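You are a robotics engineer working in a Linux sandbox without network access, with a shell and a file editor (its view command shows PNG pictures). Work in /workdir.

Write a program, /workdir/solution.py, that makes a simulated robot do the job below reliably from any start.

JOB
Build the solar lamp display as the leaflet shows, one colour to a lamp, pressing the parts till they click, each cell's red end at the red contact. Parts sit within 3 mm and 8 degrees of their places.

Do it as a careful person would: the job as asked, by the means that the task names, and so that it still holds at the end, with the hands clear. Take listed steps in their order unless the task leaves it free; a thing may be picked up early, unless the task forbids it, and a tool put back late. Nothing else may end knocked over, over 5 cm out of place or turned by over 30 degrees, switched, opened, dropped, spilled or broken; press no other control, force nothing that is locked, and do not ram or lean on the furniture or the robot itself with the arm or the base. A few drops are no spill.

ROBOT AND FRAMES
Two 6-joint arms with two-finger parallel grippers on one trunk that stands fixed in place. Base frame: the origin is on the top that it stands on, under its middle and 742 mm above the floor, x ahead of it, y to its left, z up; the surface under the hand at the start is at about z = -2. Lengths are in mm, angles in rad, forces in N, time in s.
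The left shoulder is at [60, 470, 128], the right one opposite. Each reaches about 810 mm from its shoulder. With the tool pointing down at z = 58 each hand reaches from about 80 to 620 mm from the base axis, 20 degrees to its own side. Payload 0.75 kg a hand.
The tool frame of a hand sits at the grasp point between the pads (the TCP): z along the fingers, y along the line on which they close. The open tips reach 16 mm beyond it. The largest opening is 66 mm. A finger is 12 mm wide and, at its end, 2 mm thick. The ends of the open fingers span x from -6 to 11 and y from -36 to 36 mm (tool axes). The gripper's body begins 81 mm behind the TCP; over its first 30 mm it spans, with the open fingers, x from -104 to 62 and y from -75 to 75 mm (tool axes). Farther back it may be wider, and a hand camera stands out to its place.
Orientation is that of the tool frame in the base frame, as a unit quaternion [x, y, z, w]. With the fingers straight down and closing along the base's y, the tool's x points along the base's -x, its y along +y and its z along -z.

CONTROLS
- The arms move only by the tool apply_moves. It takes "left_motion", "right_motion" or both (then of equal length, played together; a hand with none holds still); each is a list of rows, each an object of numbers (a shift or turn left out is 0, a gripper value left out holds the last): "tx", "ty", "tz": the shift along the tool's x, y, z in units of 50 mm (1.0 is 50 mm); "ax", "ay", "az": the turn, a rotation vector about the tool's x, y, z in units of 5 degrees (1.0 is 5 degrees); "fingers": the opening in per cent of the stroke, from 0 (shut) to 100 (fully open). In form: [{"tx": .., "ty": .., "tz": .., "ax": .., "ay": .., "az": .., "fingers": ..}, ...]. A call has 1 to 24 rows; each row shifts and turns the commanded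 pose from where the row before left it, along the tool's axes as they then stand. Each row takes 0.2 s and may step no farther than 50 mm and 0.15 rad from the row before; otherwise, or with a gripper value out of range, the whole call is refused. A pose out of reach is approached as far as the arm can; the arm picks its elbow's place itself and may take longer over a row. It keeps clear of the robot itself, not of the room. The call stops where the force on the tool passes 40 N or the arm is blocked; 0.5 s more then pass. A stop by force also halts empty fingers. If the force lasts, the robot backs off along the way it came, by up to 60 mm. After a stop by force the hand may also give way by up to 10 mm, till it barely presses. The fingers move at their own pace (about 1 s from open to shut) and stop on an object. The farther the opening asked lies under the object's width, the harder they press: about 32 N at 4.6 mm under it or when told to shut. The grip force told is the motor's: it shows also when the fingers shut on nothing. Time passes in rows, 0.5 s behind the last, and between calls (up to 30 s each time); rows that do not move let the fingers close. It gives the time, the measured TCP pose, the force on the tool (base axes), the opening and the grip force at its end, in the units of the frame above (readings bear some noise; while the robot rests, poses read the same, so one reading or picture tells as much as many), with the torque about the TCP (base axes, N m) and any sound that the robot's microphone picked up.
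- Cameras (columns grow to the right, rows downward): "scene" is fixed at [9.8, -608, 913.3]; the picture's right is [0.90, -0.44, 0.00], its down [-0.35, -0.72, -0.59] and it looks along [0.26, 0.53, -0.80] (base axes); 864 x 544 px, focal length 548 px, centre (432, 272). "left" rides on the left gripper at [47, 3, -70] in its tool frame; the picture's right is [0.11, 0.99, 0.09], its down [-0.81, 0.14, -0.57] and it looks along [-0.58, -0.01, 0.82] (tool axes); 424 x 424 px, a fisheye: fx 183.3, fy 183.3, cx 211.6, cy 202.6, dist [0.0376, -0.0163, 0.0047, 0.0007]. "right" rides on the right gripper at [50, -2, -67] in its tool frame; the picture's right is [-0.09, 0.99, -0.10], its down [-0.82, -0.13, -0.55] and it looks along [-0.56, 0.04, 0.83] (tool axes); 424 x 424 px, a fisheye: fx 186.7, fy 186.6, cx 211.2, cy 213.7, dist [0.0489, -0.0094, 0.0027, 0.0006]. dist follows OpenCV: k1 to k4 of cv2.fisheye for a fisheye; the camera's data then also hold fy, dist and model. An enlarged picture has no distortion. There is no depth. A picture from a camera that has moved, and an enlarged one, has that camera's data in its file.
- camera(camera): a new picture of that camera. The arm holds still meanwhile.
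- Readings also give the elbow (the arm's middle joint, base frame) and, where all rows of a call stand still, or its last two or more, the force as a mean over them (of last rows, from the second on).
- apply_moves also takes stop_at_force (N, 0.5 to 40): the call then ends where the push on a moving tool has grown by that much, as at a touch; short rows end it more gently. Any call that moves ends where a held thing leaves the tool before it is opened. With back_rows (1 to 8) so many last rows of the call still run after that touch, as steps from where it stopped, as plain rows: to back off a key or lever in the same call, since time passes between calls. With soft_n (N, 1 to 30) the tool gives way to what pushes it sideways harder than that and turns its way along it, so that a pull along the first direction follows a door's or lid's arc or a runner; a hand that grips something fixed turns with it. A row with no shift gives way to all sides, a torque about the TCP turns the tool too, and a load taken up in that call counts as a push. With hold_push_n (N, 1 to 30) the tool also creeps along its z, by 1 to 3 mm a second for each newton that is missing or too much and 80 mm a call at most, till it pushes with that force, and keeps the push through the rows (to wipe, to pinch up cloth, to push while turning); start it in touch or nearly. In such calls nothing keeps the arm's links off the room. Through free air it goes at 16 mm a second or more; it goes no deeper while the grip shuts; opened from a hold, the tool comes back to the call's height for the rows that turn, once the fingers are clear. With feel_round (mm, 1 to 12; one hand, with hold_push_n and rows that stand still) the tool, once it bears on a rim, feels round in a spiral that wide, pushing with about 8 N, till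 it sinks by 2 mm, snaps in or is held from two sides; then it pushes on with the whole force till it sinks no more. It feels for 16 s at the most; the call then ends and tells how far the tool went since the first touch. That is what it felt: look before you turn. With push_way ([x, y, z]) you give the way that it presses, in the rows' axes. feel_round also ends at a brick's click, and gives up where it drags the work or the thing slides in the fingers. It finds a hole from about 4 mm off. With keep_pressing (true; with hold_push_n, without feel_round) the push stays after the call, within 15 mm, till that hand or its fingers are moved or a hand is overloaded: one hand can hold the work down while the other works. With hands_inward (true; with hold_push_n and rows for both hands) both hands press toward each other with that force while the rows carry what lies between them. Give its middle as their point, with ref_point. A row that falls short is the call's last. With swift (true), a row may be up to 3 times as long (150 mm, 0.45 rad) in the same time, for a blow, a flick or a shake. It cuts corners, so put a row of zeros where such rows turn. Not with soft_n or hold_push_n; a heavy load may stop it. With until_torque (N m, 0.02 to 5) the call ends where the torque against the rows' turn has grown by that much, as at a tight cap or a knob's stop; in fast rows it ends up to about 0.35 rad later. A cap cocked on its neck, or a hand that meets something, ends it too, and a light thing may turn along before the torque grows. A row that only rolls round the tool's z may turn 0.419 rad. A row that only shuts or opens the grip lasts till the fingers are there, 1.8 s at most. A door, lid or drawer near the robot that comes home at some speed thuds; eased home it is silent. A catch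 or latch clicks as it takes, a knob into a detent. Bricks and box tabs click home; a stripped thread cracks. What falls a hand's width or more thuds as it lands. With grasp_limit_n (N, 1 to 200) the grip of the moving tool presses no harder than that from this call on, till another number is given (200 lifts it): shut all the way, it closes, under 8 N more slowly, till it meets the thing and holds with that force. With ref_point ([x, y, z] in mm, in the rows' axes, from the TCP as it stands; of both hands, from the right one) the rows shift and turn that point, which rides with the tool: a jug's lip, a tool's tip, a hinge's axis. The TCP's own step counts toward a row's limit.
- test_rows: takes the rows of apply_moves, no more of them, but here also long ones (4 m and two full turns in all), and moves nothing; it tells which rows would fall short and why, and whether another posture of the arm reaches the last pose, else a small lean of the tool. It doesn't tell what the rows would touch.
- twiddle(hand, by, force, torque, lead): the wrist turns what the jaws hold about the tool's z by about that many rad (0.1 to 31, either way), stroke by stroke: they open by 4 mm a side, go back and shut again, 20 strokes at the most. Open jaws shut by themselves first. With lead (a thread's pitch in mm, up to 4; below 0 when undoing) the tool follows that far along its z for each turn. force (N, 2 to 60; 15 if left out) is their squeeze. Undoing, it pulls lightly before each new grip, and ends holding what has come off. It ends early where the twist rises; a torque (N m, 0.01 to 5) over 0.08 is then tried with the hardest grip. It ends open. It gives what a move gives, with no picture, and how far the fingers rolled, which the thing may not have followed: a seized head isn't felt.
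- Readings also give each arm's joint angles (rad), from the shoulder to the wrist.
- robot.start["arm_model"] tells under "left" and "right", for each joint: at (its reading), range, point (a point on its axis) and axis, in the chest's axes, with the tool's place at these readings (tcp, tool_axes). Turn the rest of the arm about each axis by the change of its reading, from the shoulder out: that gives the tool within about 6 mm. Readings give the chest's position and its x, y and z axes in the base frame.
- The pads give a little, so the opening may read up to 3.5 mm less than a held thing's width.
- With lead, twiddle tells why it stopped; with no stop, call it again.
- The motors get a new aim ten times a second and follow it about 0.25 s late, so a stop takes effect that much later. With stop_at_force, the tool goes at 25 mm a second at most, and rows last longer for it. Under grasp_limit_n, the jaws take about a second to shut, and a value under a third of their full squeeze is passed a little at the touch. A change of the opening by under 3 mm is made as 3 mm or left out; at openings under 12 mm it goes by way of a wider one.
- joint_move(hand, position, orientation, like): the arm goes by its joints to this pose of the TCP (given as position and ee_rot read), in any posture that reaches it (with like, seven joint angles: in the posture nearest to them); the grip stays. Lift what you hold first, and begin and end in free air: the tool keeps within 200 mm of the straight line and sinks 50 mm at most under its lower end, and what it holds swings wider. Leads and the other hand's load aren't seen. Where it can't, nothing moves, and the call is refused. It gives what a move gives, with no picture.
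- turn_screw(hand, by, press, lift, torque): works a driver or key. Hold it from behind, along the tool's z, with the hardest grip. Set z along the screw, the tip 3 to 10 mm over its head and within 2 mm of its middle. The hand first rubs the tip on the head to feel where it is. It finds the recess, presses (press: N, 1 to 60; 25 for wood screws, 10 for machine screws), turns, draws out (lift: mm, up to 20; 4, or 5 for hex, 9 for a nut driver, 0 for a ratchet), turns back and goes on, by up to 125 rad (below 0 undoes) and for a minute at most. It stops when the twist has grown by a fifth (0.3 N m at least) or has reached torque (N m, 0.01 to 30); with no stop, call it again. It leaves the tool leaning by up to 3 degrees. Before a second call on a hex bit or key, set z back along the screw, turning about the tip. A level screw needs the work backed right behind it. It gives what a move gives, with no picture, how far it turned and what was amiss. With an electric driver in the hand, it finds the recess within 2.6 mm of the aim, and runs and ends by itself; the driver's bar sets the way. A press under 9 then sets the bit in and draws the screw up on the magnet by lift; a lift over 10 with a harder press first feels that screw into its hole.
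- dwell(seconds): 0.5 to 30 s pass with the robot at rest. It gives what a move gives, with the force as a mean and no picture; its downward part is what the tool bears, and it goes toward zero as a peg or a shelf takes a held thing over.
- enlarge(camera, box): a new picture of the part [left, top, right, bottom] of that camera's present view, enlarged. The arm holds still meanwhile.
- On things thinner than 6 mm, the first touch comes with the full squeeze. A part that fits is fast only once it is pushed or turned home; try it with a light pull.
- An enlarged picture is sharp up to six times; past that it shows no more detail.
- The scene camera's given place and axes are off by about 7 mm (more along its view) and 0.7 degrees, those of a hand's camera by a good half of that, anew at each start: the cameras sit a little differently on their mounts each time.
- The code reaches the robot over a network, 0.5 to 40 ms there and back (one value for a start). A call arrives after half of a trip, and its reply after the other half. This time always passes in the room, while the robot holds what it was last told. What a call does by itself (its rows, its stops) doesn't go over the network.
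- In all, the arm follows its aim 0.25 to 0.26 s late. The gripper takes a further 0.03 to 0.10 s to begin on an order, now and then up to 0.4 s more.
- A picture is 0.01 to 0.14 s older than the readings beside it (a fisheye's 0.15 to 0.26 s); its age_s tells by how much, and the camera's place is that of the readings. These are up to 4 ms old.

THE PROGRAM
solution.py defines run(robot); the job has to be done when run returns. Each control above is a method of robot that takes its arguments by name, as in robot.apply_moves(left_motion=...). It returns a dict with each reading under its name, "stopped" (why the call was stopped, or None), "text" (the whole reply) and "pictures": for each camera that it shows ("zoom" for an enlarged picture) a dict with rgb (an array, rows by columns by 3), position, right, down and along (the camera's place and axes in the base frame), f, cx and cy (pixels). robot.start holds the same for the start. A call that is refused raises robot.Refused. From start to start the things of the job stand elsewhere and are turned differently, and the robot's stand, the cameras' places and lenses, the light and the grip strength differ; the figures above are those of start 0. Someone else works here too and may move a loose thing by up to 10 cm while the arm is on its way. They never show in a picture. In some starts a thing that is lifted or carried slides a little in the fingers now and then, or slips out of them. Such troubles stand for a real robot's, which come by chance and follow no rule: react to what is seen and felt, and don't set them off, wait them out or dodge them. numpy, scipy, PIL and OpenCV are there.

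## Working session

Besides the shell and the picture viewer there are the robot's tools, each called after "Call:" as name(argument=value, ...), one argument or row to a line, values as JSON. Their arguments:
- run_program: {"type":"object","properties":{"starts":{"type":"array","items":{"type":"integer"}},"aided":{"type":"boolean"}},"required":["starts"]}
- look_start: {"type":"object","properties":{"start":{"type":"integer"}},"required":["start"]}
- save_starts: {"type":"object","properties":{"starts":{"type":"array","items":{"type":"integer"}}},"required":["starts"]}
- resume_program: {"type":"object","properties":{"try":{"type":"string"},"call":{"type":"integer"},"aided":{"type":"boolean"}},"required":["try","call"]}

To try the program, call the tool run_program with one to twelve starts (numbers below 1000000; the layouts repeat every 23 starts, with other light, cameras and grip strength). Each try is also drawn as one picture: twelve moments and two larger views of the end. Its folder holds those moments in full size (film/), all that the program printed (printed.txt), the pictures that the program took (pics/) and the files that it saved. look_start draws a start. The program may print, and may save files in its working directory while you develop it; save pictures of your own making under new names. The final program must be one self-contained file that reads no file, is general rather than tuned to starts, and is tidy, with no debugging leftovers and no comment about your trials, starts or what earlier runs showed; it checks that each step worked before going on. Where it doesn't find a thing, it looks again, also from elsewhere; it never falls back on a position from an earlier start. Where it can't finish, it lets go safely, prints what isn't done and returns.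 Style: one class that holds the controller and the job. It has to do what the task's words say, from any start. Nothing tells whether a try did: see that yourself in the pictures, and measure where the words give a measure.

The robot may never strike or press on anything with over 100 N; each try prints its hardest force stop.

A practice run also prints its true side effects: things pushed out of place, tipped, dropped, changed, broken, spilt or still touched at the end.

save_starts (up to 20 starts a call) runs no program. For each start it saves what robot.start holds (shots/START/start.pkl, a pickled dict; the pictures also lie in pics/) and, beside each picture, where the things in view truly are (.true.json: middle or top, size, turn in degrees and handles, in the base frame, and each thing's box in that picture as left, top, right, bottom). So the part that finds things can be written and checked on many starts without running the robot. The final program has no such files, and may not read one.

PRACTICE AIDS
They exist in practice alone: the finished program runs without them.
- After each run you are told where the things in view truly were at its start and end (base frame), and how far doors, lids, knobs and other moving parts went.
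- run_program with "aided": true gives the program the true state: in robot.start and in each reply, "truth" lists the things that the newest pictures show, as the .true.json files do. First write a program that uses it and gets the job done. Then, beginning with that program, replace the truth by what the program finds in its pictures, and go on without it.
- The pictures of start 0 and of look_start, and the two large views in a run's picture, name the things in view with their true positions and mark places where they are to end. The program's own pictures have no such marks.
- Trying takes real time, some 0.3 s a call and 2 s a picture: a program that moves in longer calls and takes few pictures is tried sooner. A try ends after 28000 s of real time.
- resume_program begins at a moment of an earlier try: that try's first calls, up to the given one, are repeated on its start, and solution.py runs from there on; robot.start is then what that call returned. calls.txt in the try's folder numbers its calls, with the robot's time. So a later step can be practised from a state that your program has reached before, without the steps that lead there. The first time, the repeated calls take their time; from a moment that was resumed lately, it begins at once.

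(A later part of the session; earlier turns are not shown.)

```bash
cd /workdir && sed -n 1020,1500p solution.py
```

```text
    def scenery(self, ignored=()):
        """The solids of all things whose place is known."""
        things = [thing for thing in (self.stand, self.rack, self.leaflet, *self.parts)
                  if thing and thing.pose is not None and not any(thing is other for other in ignored)]
        return [solid for thing in things for solid in moved_solids(thing.shape, thing.pose)]

    def room(self, arm, postures, balls, hulls):
        """The arm's clearance of these obstacles, or its command's clearance of the robot, whichever is less."""
        commands = postures - arm.offsets + lead(postures, 0)
        return np.minimum(room_for(arm.shoulder, postures, balls, hulls),
                          2 * room_for(arm.shoulder, commands, balls[:len(hand_balls(0))], barred_hulls()))

    def rate(self, arm, poses, balls, ignored=()):
        """The postures for these tool poses, and a cost that is infinite where the arm can't go."""
        postures = postures_for(arm.shoulder, poses)
        costs = strain(postures)
        possible = np.isfinite(costs)
        if possible.any():
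            room = self.room(arm, postures[possible], balls, self.obstacles(arm, ignored))
            costs[possible] += np.where(room > 0.2, 6 * np.maximum(1 - room, 0) ** 2, np.inf)
        for failure in arm.failures:
            costs += np.exp(-6 * length(postures - failure) ** 2)
        return postures, costs

    # ------------------------------------------------------------ moving

    def drive(self, arm, aims, **options):
        """Takes the command through these joint angles. Tells whether it got to the end."""
        aims = paced(arm.shoulder, np.vstack([arm.aim, aims]), 45, keep=True)
        for first in range(0, len(aims), 24):
            batch = aims[first:first + 24]
            poses = link_frames(arm.shoulder, np.vstack([arm.aim, batch]))[5]
            steps = [inverse(before) @ after for before, after in zip(poses, poses[1:])]
            rows = [dict(zip(('tx', 'ty', 'tz', 'ax', 'ay', 'az'),
                             np.r_[step[:3, 3] / 50, turn_of(step) / (5 * DEG)].tolist())) for step in steps]
            reply = self.ask('apply_moves', **{arm.name + '_motion': rows}, **options)
            if reply['stopped'] or 'out of reach' in reply['text']:
                arm.aim = self.read_posture(arm) + lead(self.posture(arm), 0) * (not reply['stopped'])
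                return False
            arm.aim = batch[-1]
        return True

    def glide(self, arm, postures, bend=0, **options):
        """Takes the arm on from the first posture, with the lead that its soft joints need."""
        ways = np.clip((postures - postures[np.maximum(np.arange(len(postures)) - 4, 0)]) / 0.003, -1, 1)
        return self.drive(arm, (postures - arm.offsets + lead(postures, ways))[1:] + bend, **options)

    def slide(self, arm, pose, stride=12, **options):
        """Takes the tool straight to the pose. Tells whether it got there."""
        start = self.tool(arm)
        way, twist = pose[:3, 3] - start[:3, 3], turn_of(inverse(start) @ pose)
        shares = np.linspace(0, 1, int(max(length(way), 200 * length(twist)) / stride) + 3)
        poses = np.array([shift(share * way) @ start @ turn(share * twist) for share in shares])
        return self.glide(arm, postures_for(arm.shoulder, poses), **options)

    def rebase(self, arm, goal, share):
        """At rest in free air, puts a share of what the arm misses of its goal down to the command."""
        arm.aim = arm.aim + share * (self.posture(arm) - goal)

    def settle(self, arm, pose, point, tolerance):
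        """Brings the tool down to the pose, always by the same short way, till this point of it is true."""
        if length(carry(self.tool(arm), point) - carry(pose, point)) > 10:
            self.slide(arm, shift(4 * Z) @ pose)
        goal, above = postures_for(arm.shoulder, np.array([pose, shift(4 * Z) @ pose]))
        back = np.copysign(np.maximum(np.abs(above - goal), 0.006), above - goal)
        for share in (1, 0.8) + 6 * (0.6,):
            if not self.glide(arm, np.array([self.posture(arm)] + [goal + back * k for k in (1, 1, 0.6, 0.2, 0)])):
                raise RuntimeError('the %s hand met something' % arm.name)
            self.rebase(arm, goal, share)
            if length((carry(self.tool(arm), point) - carry(pose, point)) * (1, 1, 0.5)) < tolerance:
                break

    def route(self, arm, goal):
        """The postures of a short way to the goal with ample room, lifting the hand and swerving where needed."""
        start, hulls, balls = self.posture(arm), self.obstacles(arm), self.balls(arm)

        def way_by(first, last):
            corners = np.array([start, first, last, goal])
            room = self.room(arm, paced(arm.shoulder, corners, 14), balls, hulls)
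            ramp = 0.3 * np.arange(len(room))
            lack = (np.minimum(room[0] + ramp, room[-1] + ramp[::-1]).clip(None, 2.5) - room).clip(0)
            free = room.min() >= min(0.2, room[0] - 0.1)
            risk = 100 * lack.max() + 10 * (lack ** 3).sum() + 1000 * (not free)
            return Record(corners=corners, free=free, risk=risk, cost=len(room) + risk)

        best, random = Record(cost=np.inf), np.random.default_rng(len(arm.failures))
        rises = sorted(itertools.product((0, 60, 150, 280, 450), repeat=2), key=sum)
        for (first, last), span in itertools.product(rises, (555, 450)):
            best = cheapest(best, way_by(raised(start, first, span), raised(goal, last, span)))
            if best.risk < 2:
                break
        for swerves in random.normal(size=(150, 2, 6)) * random.choice((0, 0.06, 0.2), (150, 2, 1)):
            if best.risk > 60:
                best = cheapest(best, way_by(*np.clip(best.corners[1:3] + swerves, LOWEST + 0.1, HIGHEST - 0.1)))
        if not best.free:
            raise RuntimeError('no free way for the %s arm' % arm.name)
        padded = np.vstack([start, start, start, paced(arm.shoulder, best.corners, 38), goal, goal])
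        return (padded[:-2] + padded[1:-1] + padded[2:]) / 3

    def balls(self, arm, wish=15):
        """The hand and its load as they travel, when all of it needs the same room."""
        balls = hand_balls(self.gap(arm))
        if arm.load:
            points = np.vstack([corners_of(arm.load.shape), arm.load.shape.points])
            points = carry(inverse(arm.grip), points[np.unique(points // 14, axis=0, return_index=True)[1]])
            balls = np.vstack([balls, np.c_[points, np.zeros((len(points), 2))]])
        balls[:, 4] = wish
        return balls

    def unlock(self, arm):
        """Bends a stretched arm. The hand tips inward meanwhile, which takes the elbow to the proper side."""
        for _ in range(3):
            angles = np.delete(self.reading[arm.name + '_joint angles'], 2)
            if angles[2] > (0.3 if self.stand else 0.6):
                break
            angles[[0, 3, 5]] *= -arm.side
            arm.aim = angles + lead(angles, 0)
            self.drive(arm, arm.aim + np.outer(np.linspace(0, 0.9 - angles[2], 16), (0, -0.55, 1, 0, 0, 0)))

    def swing(self, arm, goal):
        """Takes the arm by a free way to the goal posture. Tells whether it got there."""
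        self.unlock(arm)
        return self.glide(arm, self.route(arm, goal))

    def travel(self, arm, goal):
        if not self.other(arm).load:
            self.park(self.other(arm))
        arm.parked = False
        if not self.swing(arm, goal):
            raise RuntimeError('the %s arm was stopped on its way' % arm.name)
        self.rebase(arm, goal, 0.5)

    def park(self, arm):
        if not arm.parked:
            arm.parked = self.swing(arm, np.array([arm.side * 0.75, -0.3, 1.65, 0, 1.75, 0]))

    def grip(self, arm, gap):
        self.ask('apply_moves', **{arm.name + '_motion': [{'fingers': float(min(100 * gap / WIDEST, 100))}]})

    # ------------------------------------------------------------ looking

    def rest(self):
        """Pictures are a little older than the readings, so the arm has to stand still for a moment."""
        if not self.still:
            self.ask('dwell', seconds=0.5)

    def picture(self, arm, points=None):
        """A view from the hand's camera, enlarged to show these points if there are any."""
        self.rest()
        tool = self.tool(arm)
        arm.camera.pose = tool @ arm.mount
        if points is None:
            view = view_of(self.ask('camera', camera=arm.name)['pictures'][arm.name])
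            view.usable &= length(np.indices(view.usable.shape).T - view.centre) < 1.1 * view.focal[0]
        else:
            view = view_of(self.ask('enlarge', camera=arm.name, box=box_for(arm.camera, points))['pictures']['zoom'])
        view.pose = arm.camera.pose
        fingers = np.zeros(view.usable.shape, np.uint8)
        for sections in carry(tool, finger_sections(self.gap(arm), np.linspace(16.2, -60, 14))):
            for pair in zip(sections, sections[1:]):
                paint(fingers, project(view, np.vstack(pair)), 1)
        view.grey, view.fingers = arm.greys[points is None], view.usable & ~grown(fingers == 0, 6)
        view.usable &= ~grown(fingers, 3 + view.focal[0] / 150)
        return view

    def face(self, point, distance, lean, arms, earlier, towards=0 * X):
        """Brings a camera to this distance from the point, by about that lean from straight above.

        It prefers to look towards the given side, and a posture unlike the earlier ones, to which it is added.
        Gives the arm.
        """
        gaze = inverse(shift([50, 0, -68]) @ turn(-12 * DEG * Y))
        grid = np.array(list(itertools.product(np.arange(12) * 30 * DEG, lean + np.array([-15, 0, 15, 30]) * DEG,
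                                               (0.85, 1, 1.3), np.arange(12) * 30 * DEG)))
        poses = np.tile(np.eye(4), (len(grid), 1, 1))
        poses[:, :3, :3] = Rotation.from_euler('ZYZ', grid[:, [0, 1, 3]] + (0, np.pi, 0)).as_matrix()
        poses[:, :3, 3] = point - poses[:, :3, 2] * distance * grid[:, [2]]
        choices = []
        for arm in arms:
            postures, costs = self.rate(arm, poses @ gaze, self.balls(arm, 45))
            costs += (3 * (grid[:, 1] - lean)) ** 2 + (3 * (grid[:, 2] - 1)) ** 2 + 0.3 * arm.parked
            costs += 0.08 * length(postures - self.posture(arm)) - 3 * poses[:, :3, 2] @ towards
            for posture in earlier:
                costs += 1.5 * np.exp(-length((postures - posture) * (2, 2, 1, 1, 1, 0.5)) ** 2)
            choices.append((costs.min(), arm, postures[costs.argmin()]))
        cost, arm, posture = min(choices, key=lambda choice: choice[0])
        if not np.isfinite(cost):
            raise RuntimeError('no camera gets there')
        earlier.append(posture)
        self.travel(arm, posture)
        return arm

    def mount_camera(self, arm):
        """Corrects the camera's place on the hand, and its colour cast, by the fingers in its pictures."""
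        self.rest()
        tool, outline = self.tool(arm), finger_outline(self.gap(arm))
        tips = carry(tool, outline.points[outline.points[:, 2] > -15])
        view = self.picture(arm, tips)
        view.usable[:] = True
        found = fit(outline, [view], tool, leeway(0.4 * DEG, 5), guesses=4000)
        if found.score < 0.6:
            return False
        arm.mount = inverse(found.pose) @ view.pose
        views = [self.picture(arm, tips), self.picture(arm)]
        arm.greys = [np.log(np.median(view.rgb[view.fingers], 0) + 6) for view in views]
        return True

    # ------------------------------------------------------------ getting to know the table

    def spot_stand(self, arm):
        """Looks for the stand's green top; its dark holes tell which way round it is. Gives a view and the fit."""
        point, earlier = np.array([320.0, 0, STAND_TOP]), []
        shape = moved(stand_shape(), np.eye(4), self.scale)
        holes = self.scale * (np.outer(HOLES, X) + STAND_TOP * Z)
        for _ in range(5):
            self.face(point, 400, 10 * DEG, [arm], earlier)
            view = self.picture(arm)
            for pixels in patches(colours_of(view)['green'] & view.usable, 500)[:1]:
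                point, angle, _ = lie_of(on_level(view, pixels, self.table + holes[0, 2]))
                fits = [fit(shape, [view], level(shift(point), self.table) @ turn(way * Z),
                            leeway(2 * DEG, (12, 12, 25)), guesses=4000) for way in (angle, angle + np.pi)]
                light = [np.median(lookup(shades_of(view)[2], project(view, carry(f.pose, holes)))) for f in fits]
                found = fits[np.argmin(light)]
                if found.score > 0.5 and np.ptp(light) > 0.25:
                    return view, found
        raise RuntimeError('the stand was not found')

    def calibrate(self):
        """Each hand looks at the stand from many sides. That tells the arms' errors and the sizes."""
        sightings = []
        for arm in self.arms[::-1]:
            earlier = []
            while len(earlier) < 4:
                self.face(np.array([320.0, 0, STAND_TOP]), 400, 10 * DEG, [arm], earlier)
                if self.mount_camera(arm):
                    break
            view, found = self.spot_stand(arm)
            for along, distance, lean in ((0, 0, 0), (0, 280, 35), (-70, 200, 10), (60, 220, 40), (-40, 220, 40),
                                          (70, 200, 15), (0, 300, 25), (0, 200, 45)):
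                if distance:
                    self.face(carry(self.stand.pose, (along, 0, STAND_TOP)), distance, lean * DEG, [arm], earlier)
                    view = self.picture(arm)
                    found = fit(self.stand.shape, [view], self.stand.pose, leeway(1.5 * DEG, 8), guesses=3000)
                if found.score > 0.5:
                    sightings.append(Record(arm=arm, posture=self.read_posture(arm), camera=view.pose,
                                            found=found, scale=self.scale))
                    self.adjust(sightings)

    def adjust(self, sightings):
        """Finds the joint offsets, the scale and the stand's pose that explain the sightings best."""
        owners = [int(sighting.arm is self.arms[1]) for sighting in sightings]
        postures = np.array([sighting.posture for sighting in sightings])
        guess = level(sightings[-1].found.pose, self.table)
        weights = []
        for sighting, wrist in zip(sightings, link_frames(0 * Z, postures)[4][:, :3, 3]):
            shake = leeway(0.15 * DEG, 0.4)
            shake[3:, :3] = np.cross(shake[:3, :3], sighting.found.pivot - sighting.arm.shoulder - wrist).T
            doubt = np.linalg.inv(sighting.found.information) + shake @ shake.T
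            weights.append(np.linalg.inv(np.linalg.cholesky(doubt)))

        def decoded(values):
            stand = guess @ shift(values[12:15] * (50, 50, 10)) @ turn(0.1 * values[15] * Z)
            return values[:12].reshape(2, 6) * (1.5, 1.5, 1.5, 2, 2, 3) * DEG, stand, 1 + 0.06 * values[16]

        def misses(values):
            offsets, stand, scale = decoded(values)
            result = [values]
            for sighting, weight, tool in zip(sightings, weights, link_frames(0 * Z, postures + offsets[owners])[5]):
                expected = inverse(shift(sighting.arm.shoulder) @ tool @ sighting.arm.mount) @ stand
                expected[:3, 3] *= sighting.scale / scale
                error, pivot = sighting.camera @ expected @ inverse(sighting.found.pose), sighting.found.pivot
                result.append(weight @ np.r_[turn_of(error), carry(error, pivot) - pivot])
            return np.concatenate(result)

        result = least_squares(misses, np.zeros(17), method='lm')
        (self.arms[0].offsets, self.arms[1].offsets), pose, self.scale = decoded(result.x)
        self.stand = Record(shape=moved(stand_shape(), np.eye(4), self.scale), pose=pose)
        self.table = pose[2, 3]

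    def read_leaflet(self):
        """Looks over the table for the leaflet and reads from its plan which colour goes into which hole."""
        shape, earlier = leaflet_shape(), []
        points = [np.array([590.0, y, 60]) for y in (-50, 200, -300, 0, 350, -150, 100)]
        while points and len(earlier) < 10:
            point = points.pop(0)
            arm = self.face(point, 470, 30 * DEG, self.arms, earlier, towards=X)
            view = self.picture(arm, point + 340 * spokes(12))
            found = leaflet_in(view, self.unexplained(view, ('green',)), self.table)
            if found is None:
                continue
            points.insert(0, carry(found.pose @ SHEET, (40, 90, 0)))
            view = self.picture(arm, carry(found.pose @ SHEET, 150 * Y + spokes(12) * (270, 190, 0)))
            found = fit(shape, [view], found.pose, leeway(1 * DEG, 12), guesses=6000)
            if found.score < 0.42:
                continue
            pose, eye = found.pose, view.pose[:3, 3]
            lids = carry(pose @ SHEET, PLAN_MIDDLE + PLAN_SCALE * (np.outer(HOLES, X)[:, None] + 22.5 * spokes(4)))
            view = self.picture(arm, carry(pose @ SHEET, PLAN_MIDDLE + 100 * spokes(8)))
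            red, green, blue = (np.median(lookup(plane, project(view, lids)), 1) + 1 for plane in cv2.split(view.rgb))
            order = np.where(red > 1.8 * blue, 'orange', np.where(green > 0.6 * green.max(), 'white', 'black'))
            if sorted(order) == sorted(COLOURS) and lookup(view.usable, project(view, lids)).all():
                size = (eye[2] - self.table) / (eye[2] - pose[2, 3])
                self.leaflet = Record(shape=moved(shape, np.eye(4), size),
                                      pose=shift((size - 1) * (pose[:3, 3] - eye)) @ pose, size=size)
                self.order = list(order)
                return
        raise RuntimeError('the leaflet could not be read')

    def find_rack(self):
        """Finds the wooden rack that some of the parts lie on."""
        shape, earlier = moved(rack_shape(), np.eye(4), self.scale), []
        for y in (330, 330, 330, -330):
            arm = self.face(np.array([340.0, y, 0]), 440, 10 * DEG, self.arms, earlier)
            view = self.picture(arm)
            for pixels in patches(grown(self.unexplained(view, ('wood',)) & table_top(view), 2), 1000)[:1]:
                middle = np.percentile(on_level(view, pixels, self.table + 15), (3, 97), axis=0).mean(0)
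                view = self.picture(arm, middle + 180 * spokes(12))
                fits = [fit(shape, [view], level(shift(middle), self.table) @ turn(angle * DEG * Z),
                            leeway(np.array([0.3, 0.3, 8]) * DEG, (14, 14, 1.5)), self.scenery([self.rack]), 1500)
                        for angle in range(0, 360, 30)]
                found = max(fits, key=lambda each: each.score)
                if found.score > 0.45:
                    self.rack = Record(shape=shape, pose=level(found.pose, self.table))
                    return

    # ------------------------------------------------------------ finding the parts

    def list_parts(self):
        """The parts in the leaflet's order, each with its seat on the stand."""
        for kind, colour in [*itertools.product(STEPS, COLOURS), ('sign', None)]:
            part = Record(kind=kind, colour=colour, name=('%s %s' % (colour, kind)) if colour else 'price sign',
                          shape=moved(part_shape(kind, colour), np.eye(4), self.scale),
                          pose=None, last=None, snapped=False, built=False, **fitting_of(kind, colour))
            along = HOLES[self.order.index(colour)] if colour else SLOT
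            part.seat = shift(self.scale * (along * X + part.level * Z))
            if kind == 'cell':
                part.seat = part.seat @ turn(90 * DEG * Y) @ shift(-14 * self.scale * Z)
            part.depth *= self.scale
            self.parts.append(part)

    def support(self, point):
        """The height of what a thing at this place lies on."""
        heights = [self.table]
        for thing in filter(None, (self.stand, self.rack)):
            corners = thing.shape.solids[thing is self.stand].corners
            if (np.abs(carry(inverse(thing.pose), point)) < corners.max(0))[:2].all():
                heights.append(self.table + corners[:, 2].max())
        return max(heights)

    def unexplained(self, view, hues, margin=0):
        """The pixels of these hues that no known thing accounts for. A thorough search includes the stand's top."""
        solids = self.scenery([self.rack, self.stand])
        if hues[0] in ('black', 'white'):
            solids += robot_solids(margin)
        body, top = (covered(view, [solid]) for solid in moved_solids(self.stand.shape, self.stand.pose))
        beside = ~grown(body | top, 5)
        masks = [colours_of(view)[hue] & (beside | top & (self.thorough and hue != 'green')) for hue in hues]
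        return np.any(masks, 0) & view.usable & ~grown(covered(view, solids), 5)

    def match(self, part, views, pose, spread, guesses=600, ignored=()):
        """Fits the part near the pose. The fit's merit tells how well both edges and colours agree."""
        screens = self.scenery([part, *ignored])
        found = fit(part.shape, views, pose, spread, screens, guesses)
        found.part, found.pose = part, right_way_round(part.kind, views[0], found.pose, self.scale)
        found.merit = found.score * likeness(views[0], part.shape, found.pose, screens) * min(found.count / 60, 1)
        return found

    def recognise(self, part, view, pixels, hues):
        """Tries the part, in each attitude that it may have, on a patch of these hues. Gives the best fit."""
        coloured = Record(solids=[solid for solid in part.shape.solids if solid.colour in hues])
        low, high, fits = corners_of(coloured).min(0), corners_of(coloured).max(0), []

        def attempt(pose, spread, odds, guesses):
            found = self.match(part, [view], pose, spread, guesses)
            outline = grown(covered(view, moved_solids(part.shape, found.pose)), 3)
            found.merit *= odds * np.sqrt(lookup(outline, pixels).mean())
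            found.odds = odds
            fits.append(found)

        def attempt_headings(tilt, height):
            middle, angle, extent = lie_of(on_level(view, pixels, height))
            ways, turns, unseen = SPINS.get(part.kind, (0,)), (1, 1, 7), 4
            if tilt % 180:
                ways = range(0, 360, 30 if self.thorough or part.kind == 'sign' else 180)
                turns, unseen = (1, 4, 8), max((high[2] - low[2] - extent) / 2, 4)
            for way in angle + np.array(ways) * DEG:
                pose = resting(part, tilt, way, 0 * Z)
                pose = shift(middle - carry(pose, (low + high) / 2)) @ pose
                if part.kind == 'sign':
                    drawn = np.vstack([pixels[:1], np.argwhere(covered(view, moved_solids(coloured, pose)))[:, ::-1]])
                    pose = shift(np.subtract(*on_level(view, [pixels.mean(0), drawn.mean(0)], height))) @ pose
                attempt(pose, leeway(np.array(turns) * DEG, (unseen, 4, 2.5), turn(way * Z)), part.tilts[tilt], 200)
                if fits[-1].score < 0.15 and not tilt % 180 and part.kind != 'sign':
                    break

        for tilt in part.tilts:
            rise = carry(resting(part, tilt, 0, 0 * Z), (low + high) / 2)[2]
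            places = np.vstack([on_level(view, pixels[::len(pixels) // 7], self.table + above + rise)
                                for above in (RACK_TOP, STAND_TOP * self.thorough)])
            for floor in {self.support(place) for place in places}:
                attempt_headings(tilt, floor + rise)
        best = max(fits, key=lambda each: each.merit)
        attempt(best.pose, leeway(np.array([1, 1, 5]) * DEG, (9, 9, 1.5)), best.odds, 1500)
        return max(best, fits[-1], key=lambda each: each.merit)

    def decide(self, rivals):
        """Takes note of the best of the rival fits. While in doubt, it looks again from other sides."""
        earlier = []
        for looks in (1, 2, 3):
            rivals = sorted(rivals, key=lambda each: -each.merit)[:4]
            best, second = rivals[0], sum(each.merit for each in rivals[1:2])
            if best.merit < (0.21 if self.thorough and best.part.pose is None else 0.25) * looks:
                return
            strong = best.merit > 0.3 * looks + 0.15
            if strong and best.merit > second + 0.2 or looks == 3 and (strong or best.part.pose is None):
                best.part.pose = best.pose
                return
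            if looks < 3:
                arm = self.face(best.pivot, 270, 50 * DEG, self.arms, earlier)
                view = self.picture(arm, best.pivot + 70 * spokes(8))
                for each in rivals:
                    again = self.match(each.part, [view], each.pose, leeway(2 * DEG, 3.5))
                    each.merit += again.merit
                    each.pose = again.pose if again.merit > 0.4 else each.pose

    def search(self, point, distance, lean, earlier):
        """Looks over the table round the point, and closely at each patch that may be a part.

        Every other look leaves out a margin round the robot's dark feet, which a part next to them may merge with.
        """
        arm = self.face(point, distance, lean, self.arms, earlier)
        wide, leads, margin = self.picture(arm, point + 0.5 * distance * spokes(12)), [], 15 * (len(earlier) % 2)
        for hues in HUES:
            for pixels in patches(self.unexplained(wide, hues, margin) & table_top(wide), 70)[:6]:
                place = on_level(wide, pixels.mean(0), self.table + 18)
                if length(place - point) < 280:
                    leads.append((len(pixels), hues, place, self.picture(arm, place + 75 * spokes(8))))
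        for _, hues, place, view in sorted(leads, key=lambda each: -each[0]):
            centre, loose = project(view, place), [part for part in self.parts if not part.built]
            near = [pixels for pixels in patches(self.unexplained(view, hues, margin), 300)
                    if length(pixels - centre).min() < 50]
            cells = [part for part in loose if part.kind == 'cell' and part.pose is None]
            rivals = [part for part in [part for part in loose if part.kind != 'cell'] + cells[:1]
                      if any(solid.colour in hues and solid.colour != 'red' for solid in part.shape.solids)]
            if near and any(part.pose is None for part in rivals):
                pixels = min(near, key=lambda each: length(each.mean(0) - centre))
                self.decide([self.recognise(part, view, pixels, hues) for part in rivals])

    def find(self, parts, near=None):
        """Searches for the parts whose place isn't known, first near the given point, then all over."""
        tiles = [np.array([x, y, 0.0]) for row, y in enumerate(range(520, -521, -260))
                 for x in (190, 500)[::(-1) ** row]]
        looks = [(tile, *how) for way, *how in ((1, 450, 10), (-1, 400, 35), (1, 350, 25)) for tile in tiles[::way]]
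        if near is not None:
            looks = [(near * (1, 1, 0), 340, lean) for lean in (10, 35)] + looks
        earlier = []
        for point, distance, lean in looks:
            if all(part.pose is not None for part in parts):
                break
            self.thorough = self.surveyed or len(earlier) >= len(tiles)
            try:
                self.search(point, distance, lean * DEG, earlier)
            except self.troubles as trouble:
                self.note(trouble)

    # ------------------------------------------------------------ choosing a grip

    def grips(self, part, hold):
        """The tool's poses in the part's frame for a hold, a row of 24 spins for each lean, and their costs."""
        poses = np.array([shift(hold.point * self.scale) @ hold.across @ turn((180 + lean) * DEG * Y)
                          @ shift(hold.reach * Z - TIP) for lean in hold.leans])
        odd = (np.abs(hold.leans) if part.kind == 'cell' else np.array(hold.leans)) - hold.lean
        costs = np.minimum((odd / 25) ** 2, 4 + np.abs(odd) / 25)[:, None] + np.zeros(24)
        if part.kind == 'sign':
            costs[:, np.arange(24) % 12 > 0] = np.inf
        return SPIN_STEPS @ poses[:, None], costs

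    def rate_grips(self, arm, part, pose, grips, width, opening, rise):
        """What it costs to come down from this height to each grip and to shut it, with the part at the pose."""
        sunk = max(self.table - carry(pose, corners_of(part.shape))[:, 2].min(), 0)
```

```bash
cd /workdir && sed -n 1500,2020p solution.py
```

```text
        sunk = max(self.table - carry(pose, corners_of(part.shape))[:, 2].min(), 0)
        tools = (shift(sunk * Z) @ pose @ grips).reshape(-1, 4, 4)
        roll, balls = np.abs(tools[:, 2, 1]), hand_balls(opening)
        mates = [other for other in self.parts if other.built and length((other.pose - pose)[:2, 3]) < 25]
        costs = np.where((roll < (0.3 if mates else 0.6)) & (tools[:, 2, 2] < 0.6), (4 * roll) ** 2, np.inf)
        for height, hand in ((1, np.vstack([balls, hand_balls(width)])), (rise, balls)):
            left = np.isfinite(costs)
            if left.any():
                costs[left] += self.rate(arm, shift(height * Z) @ tools[left], hand, [part] + mates)[1]
        rolled = np.isfinite(costs) & (roll > 0.3)
        if rolled.any():
            tools[:, :3, 3] += 20 * way_out(tools)
            costs[rolled] += 0.1 * self.rate(arm, tools[rolled], balls, [part])[1]
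        return costs.reshape(grips.shape[:-2])

    def plan(self, part, start, spot, known, arms=None, holds=None):
        """The best arm and grip to take the part from a pose to a spot on the table or, with none, to its seat."""
        goal, rise = (self.stand.pose @ part.seat, part.depth + 25) if spot is None else (spot, LIFT)
        holds = [(hold, margin) for hold in holds or part.holds for margin in hold.margins
                 if hold.final or spot is not None]
        best = Record(cost=np.inf, taker=None)
        for (hold, margin), arm in itertools.product(holds, arms or self.arms):
            width = hold.width * self.scale
            extra = hold.cost + 1.5 * (margin < 16) + 3 * max(width + 5 - WIDEST, 0)
            if extra >= best.cost or margin < 16 and width > 40:
                continue
            (grips, costs), opening = self.grips(part, hold), min(width + margin, WIDEST)
            hover = max(LIFT, top_of(part.shape, start) - carry(start, hold.point * self.scale)[2] + 20)

            def rated(pose, height):
                key = (id(hold), margin, arm.name, pose.tobytes())
                if key not in known:
                    known[key] = self.rate_grips(arm, part, pose, grips, width, opening, height)
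                return known[key]

            costs = extra + costs + rated(start, hover)
            if costs.min() < best.cost:
                costs += np.min([np.roll(rated(goal, rise), spin, 1) for spin in range(0, 24, 24 // part.folds)], 0)
            if costs.min() < best.cost:
                best = Record(cost=costs.min(), arm=arm, grip=grips.reshape(-1, 4, 4)[costs.argmin()],
                              width=width, opening=opening, hover=hover, run_up=hold.run_up, spot=spot, taker=None)
        return best

    def free_spots(self, part, tilts):
        """Poses in which the part could be put down at these tilts, on the clearest patches of the table."""
        places = np.array(list(itertools.product(range(120, 561, 20), range(-440, 441, 20), [self.table])))
        room = np.min([distance_to(hull, places + 10 * Z) for hull in self.obstacles(None, [part])[1:]], 0)
        room -= length(corners_of(part.shape) - middle_of(part.shape)).max()
        worth = np.minimum(room, 70) - 0.15 * length(places - (250, 0, 0))
        worth[room < min(15, room.max())] = -np.inf
        spots = []
        for _ in range(5):
            if np.isfinite(worth.max()):
                place = places[worth.argmax()]
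                worth[length(places - place) < 150] = -np.inf
                spots += [resting(part, tilt, angle * DEG, place) for tilt in tilts
                          for angle in range(0, 360, 30 if tilt % 180 or part.folds < 24 else 360)]
        return spots

    def offer(self, part, pose, known, giver):
        """The plan by which one hand takes the part so as to pass it on to the other."""
        taker = self.other(giver)
        first = self.plan(part, pose, pose, known, [giver], OFFERS if part.kind == 'sign' else None)
        second = self.plan(part, self.stand.pose @ part.seat, None, known, [taker])
        first.cost, first.taker = DETOUR + first.cost / 4 + min(second.cost, 4 * DETOUR), taker
        return first

    def choose(self, part, pose):
        """The plan for a part at this pose: straight to its seat, or first to the other hand or to a better spot."""
        known = {}
        best = self.plan(part, pose, None, known)
        if part.kind == 'sign' or overturned(part, pose):
            best = cheapest(best, *(self.offer(part, pose, known, giver) for giver in self.arms))
        holds = part.holds + scant_holds(part.kind, part.colour)
        for spot in self.free_spots(part, part.rests) if best.cost > DETOUR else ():
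            first = self.plan(part, pose, spot, known, holds=holds if best.cost > 4 * DETOUR else None)
            first.cost += DETOUR
            if first.cost < best.cost:
                first.cost += min(self.plan(part, spot, None, known).cost, 50)
                best = cheapest(best, first)
        return best

    # ------------------------------------------------------------ taking and carrying a part

    def close_up(self, arm, part, pose, margin):
        points = carry(pose, corners_of(part.shape))
        return self.picture(arm, points + margin * unit(points - points.mean(0)))

    def lose(self, part, pose, trouble):
        part.pose, part.last = None, carry(pose, middle_of(part.shape))
        raise RuntimeError('the %s %s' % (part.name, trouble))

    def lift(self, arm, height):
        """Raises the hand straight up, as far towards this height as the arm reaches."""
        poses = np.array([shift(share * height * Z) @ self.tool(arm) for share in (1, 0.8, 0.6, 0.4)])
        return self.slide(arm, poses[np.argmax(np.isfinite(strain(postures_for(arm.shoulder, poses))))], 8)

    def leave(self, arm):
        """Draws the open fingers back and raises them."""
        self.slide(arm, self.tool(arm) @ shift(-12 * Z), 6)
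        self.lift(arm, LIFT - 10)

    def check_hold(self, arm):
        """Makes sure that the fingers still have their load between them."""
        part, width = arm.load, arm.plan.width
        if not max(width - 5, 1) < self.gap(arm) < width + 3:
            pose, arm.load = self.tool(arm) @ inverse(arm.grip), None
            self.grip(arm, arm.plan.opening)
            self.leave(arm)
            self.lose(part, pose, 'is not in the fingers')

    def identify(self, part, view, spread):
        """Fits the part near its pose. Gives None if the view shows something else.

        A tube, and any part that seems to stand on its head, is also tried end for end.
        """
        def fitted(pose, any_spin):
            first = self.match(part, [view], pose, spread)
            return self.match(part, [view], respun(part, view, first, span=90).pose, spread) if any_spin else first

        found = fitted(part.pose, overturned(part, part.pose))
        if part.kind == 'tube' or found.pose[2, 2] < -0.8:
            middle = part.shape.solids[0].corners.mean(0) if part.kind == 'tube' else middle_of(part.shape)
            flipped = fitted(found.pose @ turn_about(middle, np.pi * X), part.kind in DISCS)
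            found = flipped if flipped.merit > found.merit + 0.08 else found
        for other in self.parts:
            if other.kind == part.kind != 'cell' and other is not part and not other.built:
                fellow = self.match(other, [view], found.pose, spread, 200, [part])
                if fellow.merit > max(found.merit + 0.15, 0.45):
                    other.pose = fellow.pose
                    return None
        return found if found.score > (0.33 if found.merit > 0.19 else 0.7) else None

    def pick(self, part, plan):
        """Looks at the part twice on the way down to it, takes it and lifts it."""
        arm, views, expected, back = plan.arm, [], part.pose @ plan.grip, shift(-plan.run_up * Z)
        self.grip(arm, plan.opening)
        self.travel(arm, postures_for(arm.shoulder, shift(plan.hover * Z) @ expected @ back))
        for spread in (leeway(2 * DEG, 3), leeway(1 * DEG, 1.5)):
            views.insert(0, self.close_up(arm, part, part.pose, 15))
            found = self.identify(part, views[0], spread)
            if found is None:
                self.lift(arm, LIFT * (len(views) - 1))
                self.lose(part, part.pose, 'is not where it was')
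            part.pose = self.match(part, views, found.pose, leeway(1 * DEG, 1.5), 50).pose
            if overturned(part, part.pose):
                spin = heading(inverse(part.pose) @ expected[:, 1]) - heading(plan.grip[:, 1])
                plan.grip = turn(spin * Z) @ plan.grip
            goal = part.pose @ plan.grip
            if length((goal - expected) @ (0, 0, -50, 1)) > 14:
                self.lift(arm, LIFT * (len(views) - 1))
                raise RuntimeError('the %s lies a little differently' % part.name)
            if len(views) == 1:
                clear = 0 if plan.run_up else min(top_of(part.shape, part.pose) - carry(goal, TIP)[2] + 6, LIFT)
                tolerance = 0.5 + (plan.opening - plan.width) / 20
                self.settle(arm, shift(clear * way_out(goal)) @ goal @ back, TIP, tolerance)
        self.slide(arm, goal, 6)
        if 1.8 < length(carry(self.tool(arm), TIP) - carry(goal, TIP)) < 5:
            self.rebase(arm, postures_for(arm.shoulder, goal), 0.7)
            self.slide(arm, shift(3 * Z) @ goal)
            self.slide(arm, goal)
        if length(carry(self.tool(arm), TIP) - carry(goal, TIP)) > 4:
            self.leave(arm)
            raise RuntimeError('the fingers did not get round the %s' % part.name)
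        giver = self.other(arm)
        before = self.tool(giver)
        self.grip(arm, 0)
        dragged = self.tool(giver) @ inverse(before) if giver.load else np.eye(4)
        grip = inverse(dragged @ part.pose) @ self.tool(arm)
        arm.grip = grip @ shift((inverse(grip) @ plan.grip)[1, 3] * Y)
        arm.load, arm.plan, arm.touches, part.pose, part.snapped = part, plan, [], None, False
        self.check_hold(arm)
        if giver.load:
            self.grip(giver, giver.plan.opening)
            giver.load = None
            self.slide(giver, self.tool(giver) @ shift(-50 * Z))
        if not self.lift(arm, max(LIFT, part.depth + 15)):
            raise RuntimeError('the %s did not come up' % part.name)
        self.check_hold(arm)

    def bring(self, arm, goal, rise, aside=False):
        """Carries the load to this height over the goal. Gives the spin with which it is to arrive.

        With aside, a load that would hide the goal from the camera stops short of it.
        """
        part = arm.load
        spins = SPIN_STEPS[::24 // part.folds]
        costs = self.rate_grips(arm, part, goal, spins @ arm.grip, arm.plan.width, arm.plan.opening, rise)
        costs += 0.1 * length(postures_for(arm.shoulder, goal @ spins @ arm.grip) - self.posture(arm))
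        if not np.isfinite(costs.min()):
            raise RuntimeError('the %s cannot get there in this grip' % part.name)
        tool = shift(rise * Z) @ goal @ spins[costs.argmin()] @ arm.grip
        steep = unit((tool @ arm.mount)[:3, 3] - carry(tool, TIP))[2]
        step = aside * np.clip(110 * (steep - 0.62), 0, 45) * unit(-tool[:3, 0] * (1, 1, 0))
        postures, rates = self.rate(arm, np.array([shift(share * step) @ tool for share in (1, 0.5, 0)]),
                                    self.balls(arm, 10))
        self.travel(arm, postures[np.argmin(np.minimum(rates, (9, 9, 3)) + (0, 1, 2))])
        return spins[costs.argmin()]

    def view_load(self, arm):
        """Measures how the part lies in the hand."""
        self.rest()
        self.check_hold(arm)
        part, tool = arm.load, self.tool(arm)
        held = tool @ inverse(arm.grip)
        view = self.close_up(arm, part, held, 10)

        def fitted(wide, swing=0):
            spread = leeway(np.array([1.5, 3 * wide, 1.5]) * DEG, (2 * wide, 0.6, 2 * wide), tool)
            swung = turn_about(carry(tool, TIP), swing * DEG * tool[:3, 1]) @ held
            return fit(part.shape, [view], swung, spread, (), 600 * wide)

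        found = preferred(fitted(1), [fitted(3)], 0.06)
        found = preferred(found, [fitted(2, swing) for swing in range(-60, 61, 15) if found.score < 0.5], 0.2)
        found = retilted(part, view, found, tool) if part.kind == 'sign' else respun(part, view, found)
        if found.score < 0.3:
            raise RuntimeError('the %s is not seen well in the hand' % part.name)
        arm.grip = inverse(found.pose) @ tool
        if length(turn_of(found.pose @ inverse(held))) > 6 * DEG:
            raise RuntimeError('the %s has slid in the fingers' % part.name)

    def release(self, arm):
        """Takes the push off the arm and opens the fingers."""
        posture = self.posture(arm)
        self.drive(arm, [posture - arm.offsets + lead(posture, 0)])
        self.grip(arm, arm.plan.opening)
        arm.load.pose, arm.load = self.tool(arm) @ inverse(arm.grip), None

    def put_down(self, arm, spot=None):
        """Sets the load on the table, at the given spot or at the one that suits its grip best."""
        if spot is None:
            spins = SPIN_STEPS[::24 // arm.load.folds] @ arm.grip
            for tilts, drop in ((arm.load.rests, 0), (arm.load.tilts, 0), (arm.load.tilts, 8), (arm.load.tilts, 25)):
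                spots = shift(drop * Z) @ self.free_spots(arm.load, tilts)
                costs = [self.rate_grips(arm, arm.load, each, spins, arm.plan.width, arm.plan.opening, 30).min()
                         for each in spots]
                spot = spots[np.argmin(costs)]
                if np.isfinite(min(costs)):
                    break
        spot = spot @ self.bring(arm, spot, 30)
        with contextlib.suppress(RuntimeError):
            self.view_load(arm)
        if arm.load:
            self.settle(arm, shift(10 * Z) @ spot @ arm.grip, TIP, 3)
            self.slide(arm, shift(-3 * Z) @ spot @ arm.grip, 3)
            self.release(arm)
            self.leave(arm)

    def pass_on(self, giver):
        """Holds the load out, low over the table if there is room, and lets the other hand take it.

        The sign is held upright; a head or a lid on edge, so that the other hand gets at its top.
        """
        part, taker, best = giver.load, giver.plan.taker, Record(cost=np.inf)
        tilts, spins = (0,), (0,)
        if part.kind in DISCS:
            tilts, spins = (60, 90), np.array([-35, 0, 35, 145, 180, 215]) * DEG - heading(giver.grip[:, 1])
        poses = np.array([shift(height * Z) @ spot @ turn(spin * Z) for height, spot, spin
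                          in itertools.product((15, 140, 290), self.free_spots(part, tilts), spins)])
        stations, costs = self.rate(giver, poses @ giver.grip, self.balls(giver, 14))
        costs += poses[:, 2, 3] / 100 + self.rate(giver, poses @ giver.grip @ shift(-50 * Z), hand_balls(40))[1]

        def takeover(pose):
            direct = self.plan(part, pose, None, {}, [taker])
            return direct if direct.cost < 3 * DETOUR else cheapest(direct, self.offer(part, pose, {}, taker))

        try:
            for index in np.argsort(costs)[:300]:
                if costs[index] < best.cost:
                    giver.station = stations[index]
                    plan = takeover(poses[index])
                    cost = costs[index] + plan.cost + 2 * DETOUR * bool(plan.taker)
                    best = cheapest(best, Record(cost=cost, station=giver.station))
            if not np.isfinite(best.cost):
                raise RuntimeError('there is no room to hand the %s over' % part.name)
            self.travel(giver, best.station)
            self.view_load(giver)
            giver.station, part.pose = self.posture(giver), self.tool(giver) @ inverse(giver.grip)
            plan = takeover(part.pose)
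            if not np.isfinite(plan.cost):
                raise RuntimeError('the %s hand cannot take the %s over' % (taker.name, part.name))
            self.pick(part, plan)
            taker.station = self.posture(taker)
            self.park(giver)
        finally:
            giver.station = taker.station = part.pose = None

    # ------------------------------------------------------------ seating a part

    def display(self, colours=COLOURS):
        """The shape of the stand with what is built of these lamps."""
        return union(self.stand.shape, *(moved(part.shape, part.seat) for part in self.parts
                                         if part.built and part.colour in colours))

    def follow_stand(self, arm):
        """Finds the stand again from high above, in case it has been moved."""
        earlier = []
        for _ in range(3):
            self.face(carry(self.stand.pose, STAND_TOP * Z), 430, 25 * DEG, [arm], earlier)
            view, pose = self.picture(arm), self.stand.pose
            for spread in (leeway(np.array([0.3, 0.3, 10]) * DEG, (45, 45, 2)), leeway(0.5 * DEG, 4)):
                found = fit(self.display(), [view], pose, spread, guesses=12000)
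                pose = found.pose
            if found.score > 0.4:
                self.stand.pose = level(pose, self.table)
                for part in self.parts:
                    part.pose = self.stand.pose @ part.seat if part.built else part.pose
                return

    def view_seat(self, arm):
        """Gives the load's seat as this hand sees it: by the whole stand, then by the seat itself unless hidden."""
        part = arm.load
        screens = moved_solids(part.shape, self.tool(arm) @ inverse(arm.grip))
        mouth = carry(part.seat, middle_of(part.shape)) * (1, 1, 0) + (part.seat[2, 3] + part.depth) * Z
        view = self.picture(arm)
        whole = fit(self.display(), [view], self.stand.pose, leeway(0.7 * DEG, 2.5), screens, 1500)
        view = self.picture(arm, carry(whole.pose, mouth + 38 * np.vstack([spokes(8), 0.3 * Z, -Z])))
        lamp = self.display([part.colour])
        near = length(lamp.points - mouth) < 50
        lamp.points, lamp.vectors, lamp.crease = lamp.points[near], lamp.vectors[near], lamp.crease[near]
        close = fit(lamp, [view], whole.pose, leeway(0.2 * DEG, 1.2), screens)
        close = close if close.count > 12 else whole
        if whole.score < 0.35 or close.score < 0.25:
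            self.follow_stand(arm)
            raise RuntimeError('the seat of the %s was not seen' % part.name)
        return close.pose @ part.seat

    def aim_off(self, arm):
        """How far beside its slot to aim the sign after misses. If it touched too soon, it is farther than it looks."""
        sight, misses = unit((self.tool(arm) @ (inverse(arm.grip) - arm.mount))[:3, 3]), len(arm.touches)
        farther = np.clip(np.median(arm.touches or [0]) / max(-sight[2], 0.2), -3, 3)
        return misses // 2 * (-1) ** misses * self.stand.pose[:3, 1] - farther * sight * (1, 1, 0)

    def press(self, arm, goal, most, slack, least=0):
        """Takes the tool down to the goal, pressing harder and harder where it sticks, up to the most force.

        It ends at a click once the least force is reached, or with the tool no more than the slack above the goal.
        Tells whether it ended so.
        """
        for force in range(0, most + 1, 6):
            bend = bending(link_frames(arm.shoulder, self.posture(arm)), carry(self.tool(arm), TIP), -force * Z)
            free = self.slide(arm, goal, 4, bend=bend)
            height = (carry(self.tool(arm), TIP) - carry(goal, TIP))[2]
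            if self.snap and force >= least or height < slack:
                return True
            if not free or self.reading[arm.name + '_force'][2] > 30:
                break
        return False

    def push_home(self, arm, part, seat):
        """Presses a part right down in its seat with the fingertips: across a cell, inside the rim of a lens."""
        crown = np.r_[carry(seat, middle_of(part.shape))[:2], seat[2, 3] + part.crown * self.scale]
        clear = top_of(part.shape, seat) + 8
        self.lift(arm, max(clear + 8 - carry(self.tool(arm), TIP)[2], 0))
        self.grip(arm, 32 * self.scale * (part.kind == 'lens'))
        tools = self.tool(arm) @ SPIN_STEPS[[0, 6, -6] if part.kind == 'cell' else [0]]
        corners = [TIP - 5 * np.clip(5 * tool[2, 0], -1, 1) * X for tool in tools]
        touches = np.array([shift(crown - carry(tool, corner)) @ tool for tool, corner in zip(tools, corners)])
        mates = [other for other in self.parts if other.colour == part.colour]
        postures, costs = self.rate(arm, touches, hand_balls(self.gap(arm)), mates)
        costs[length(postures - self.posture(arm)) > 2.2] = np.inf
        best = np.argmin(costs + 4 * (np.arange(len(costs)) == 0))
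        self.settle(arm, shift((clear - crown[2]) * Z) @ touches[best], corners[best], 1.2)
        self.press(arm, touches[best], 36, -7, 24)

    def insert(self, arm):
        """Lines the load up over its seat, lowers it, presses it till it clicks and lets go."""
        part = arm.load
        spin = self.bring(arm, self.stand.pose @ part.seat, part.depth + 22, True)
        tolerance = 0.6 if part.kind == 'sign' else 1.1
        nose = middle_of(part.shape) * (part.kind == 'cell')

        def tool_at(height):
            return shift(height * Z) @ aim @ spin @ arm.grip

        def offset():
            return carry(self.tool(arm) @ inverse(arm.grip), nose) - carry(aim, nose)

        for _ in range(2):
            self.view_load(arm)
            seat = self.view_seat(arm)
            aim = shift(self.aim_off(arm)) @ seat
            aside = length(offset()[:2])
            if aside > tolerance or offset()[2] > part.depth + 12:
                self.settle(arm, tool_at(part.depth + 8), carry(inverse(arm.grip), nose), tolerance)
            if aside > 12 and part.kind != 'cell':
                break
        self.snap = False
        entered = part.kind == 'head' or self.press(arm, tool_at(part.depth - 7), 6, 3.5)
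        if entered and not self.snap:
            self.press(arm, tool_at(0), 12 if part.kind in ('cell', 'sign') else 48, -2.5)
        proud = offset()[2]
        if not self.snap and proud > {'cell': 6, 'sign': 12}.get(part.kind, 3):
            arm.touches += [proud - part.depth] * (part.kind == 'sign')
            self.lift(arm, part.depth + 15 - proud)
            raise RuntimeError('the %s did not go into its seat' % part.name)
        if not self.snap and part.kind == 'cell':
            self.lift(arm, 1.5)
        self.release(arm)
        if part.kind == 'cell' or not self.snap and part.kind != 'sign':
            self.push_home(arm, part, seat)
        part.snapped = self.snap or part.kind == 'sign'
        self.leave(arm)
        self.grip(arm, arm.plan.opening)
        if part.kind == 'sign' and proud > 2.5:
            self.lose(part, seat, 'may not be all the way down')
        self.inspect(arm, part, seat)

    def inspect(self, arm, part, seat):
        """Looks whether the part is at its seat. It is built if it has clicked and is seen to be home."""
        view = self.close_up(arm, part, seat, 15)
        fits = [self.match(part, [view], shift(rise * Z) @ seat, leeway(2 * DEG, (1.5, 1.5, 1.5 + rise)))
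                for rise in (0, part.depth / 3)]
        found = respun(part, view, preferred(fits[0], fits[1:], 0.1), self.scenery([part]))
        miss = found.pivot - carry(seat, middle_of(part.shape))
        if found.score < 0.35:
            self.lose(part, seat, 'is not seen at its seat')
        part.built = (part.snapped and length(miss) < 8 and (part.kind != 'sign' or miss[2] < 3)
                      and length(turn_of(found.pose @ inverse(seat))) < 8 * DEG)
        part.pose = self.stand.pose @ part.seat if part.built else found.pose

    # ------------------------------------------------------------ the job

    def relocate(self, part):
        """Looks for a part that is missing: at its seat if it was last there, near its last place, then all over."""
        seat, earlier = self.stand.pose @ part.seat, []
        middle, across = carry(seat, middle_of(part.shape)), self.stand.pose[:3, 1]
        while part.pose is None and part.last is not None and length(part.last - middle) < 90 and len(earlier) < 2:
            arm = self.face(middle, 200, 45 * DEG, self.arms, earlier, across * np.sign(across[0]))
            with contextlib.suppress(RuntimeError):
                self.inspect(arm, part, seat)
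        if part.last is not None and self.rack and length(part.last - self.rack.pose[:3, 3]) < 150:
            self.find_rack()
        self.find([part], part.last)
        if part.pose is None:
            raise LookupError('the %s was not found' % part.name)

    def fetch(self, part):
        """Takes the part up; of the cells, the one that is easiest to take."""
        alike = [other for other in self.parts if other is part
                 or other.kind == part.kind == 'cell' and not other.built and other.pose is not None]
        plan, other = min(((self.choose(part, other.pose), other) for other in alike), key=lambda each: each[0].cost)
        part.pose, other.pose = other.pose, part.pose
        if not np.isfinite(plan.cost):
            self.lose(part, part.pose, 'cannot be taken as it seems to lie')
        self.pick(part, plan)

    def build(self, part):
        """Works on the part till it is home. After each mishap it goes on from what it then finds."""
        mishaps = 0
        for arm in self.arms:
            arm.failures = []
        for _ in range(40):
            arm = next((arm for arm in self.arms if arm.load), None)
            try:
                if arm and mishaps:
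                    self.ask('dwell', seconds=1.5)
                    self.check_hold(arm)
                if arm and arm.plan.taker and mishaps < 7:
                    self.pass_on(arm)
                elif arm and mishaps >= 7:
                    self.put_down(arm)
                    part.pose, part.last = None, self.tool(arm)[:3, 3]
                elif arm and arm.plan.spot is not None:
                    self.put_down(arm, None if mishaps else arm.plan.spot)
                elif arm:
                    self.insert(arm)
                elif part.pose is None:
                    self.relocate(part)
                else:
                    mishaps = 0
                    self.fetch(part)
            except self.troubles as trouble:
                self.note(trouble)
                mishaps += 1
            if part.built:
                return
        raise LookupError('the %s could not be seated' % part.name)

    def withdraw(self):
        """Puts down what the hands still hold and takes them clear of the display."""
        for arm in self.arms:
            for _ in range(3):
                with contextlib.suppress(LookupError, *self.troubles):
                    if arm.load:
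                        self.put_down(arm)
                    self.park(arm)

    def persist(self, step):
        """Gives a step three tries."""
        for _ in range(2):
            try:
                return step()
            except self.troubles as trouble:
                self.note(trouble)
        return step()

    def survey(self):
        for step in (self.calibrate, self.read_leaflet, self.find_rack):
            self.persist(step)
        self.list_parts()
        self.find(self.parts)
        self.surveyed = True

    def work(self):
        try:
            self.survey()
            for part in self.parts:
                self.build(part)
        except (LookupError, *self.troubles) as trouble:
            print('Stopping: %s.' % trouble)
        self.withdraw()
        missing = [part.name for part in self.parts if not part.built] if self.parts else ['the whole display']
        print('Not done: %s.' % ', '.join(missing) if missing else 'The display is built.')


def run(robot):
    LampBuilder(robot).work()
```

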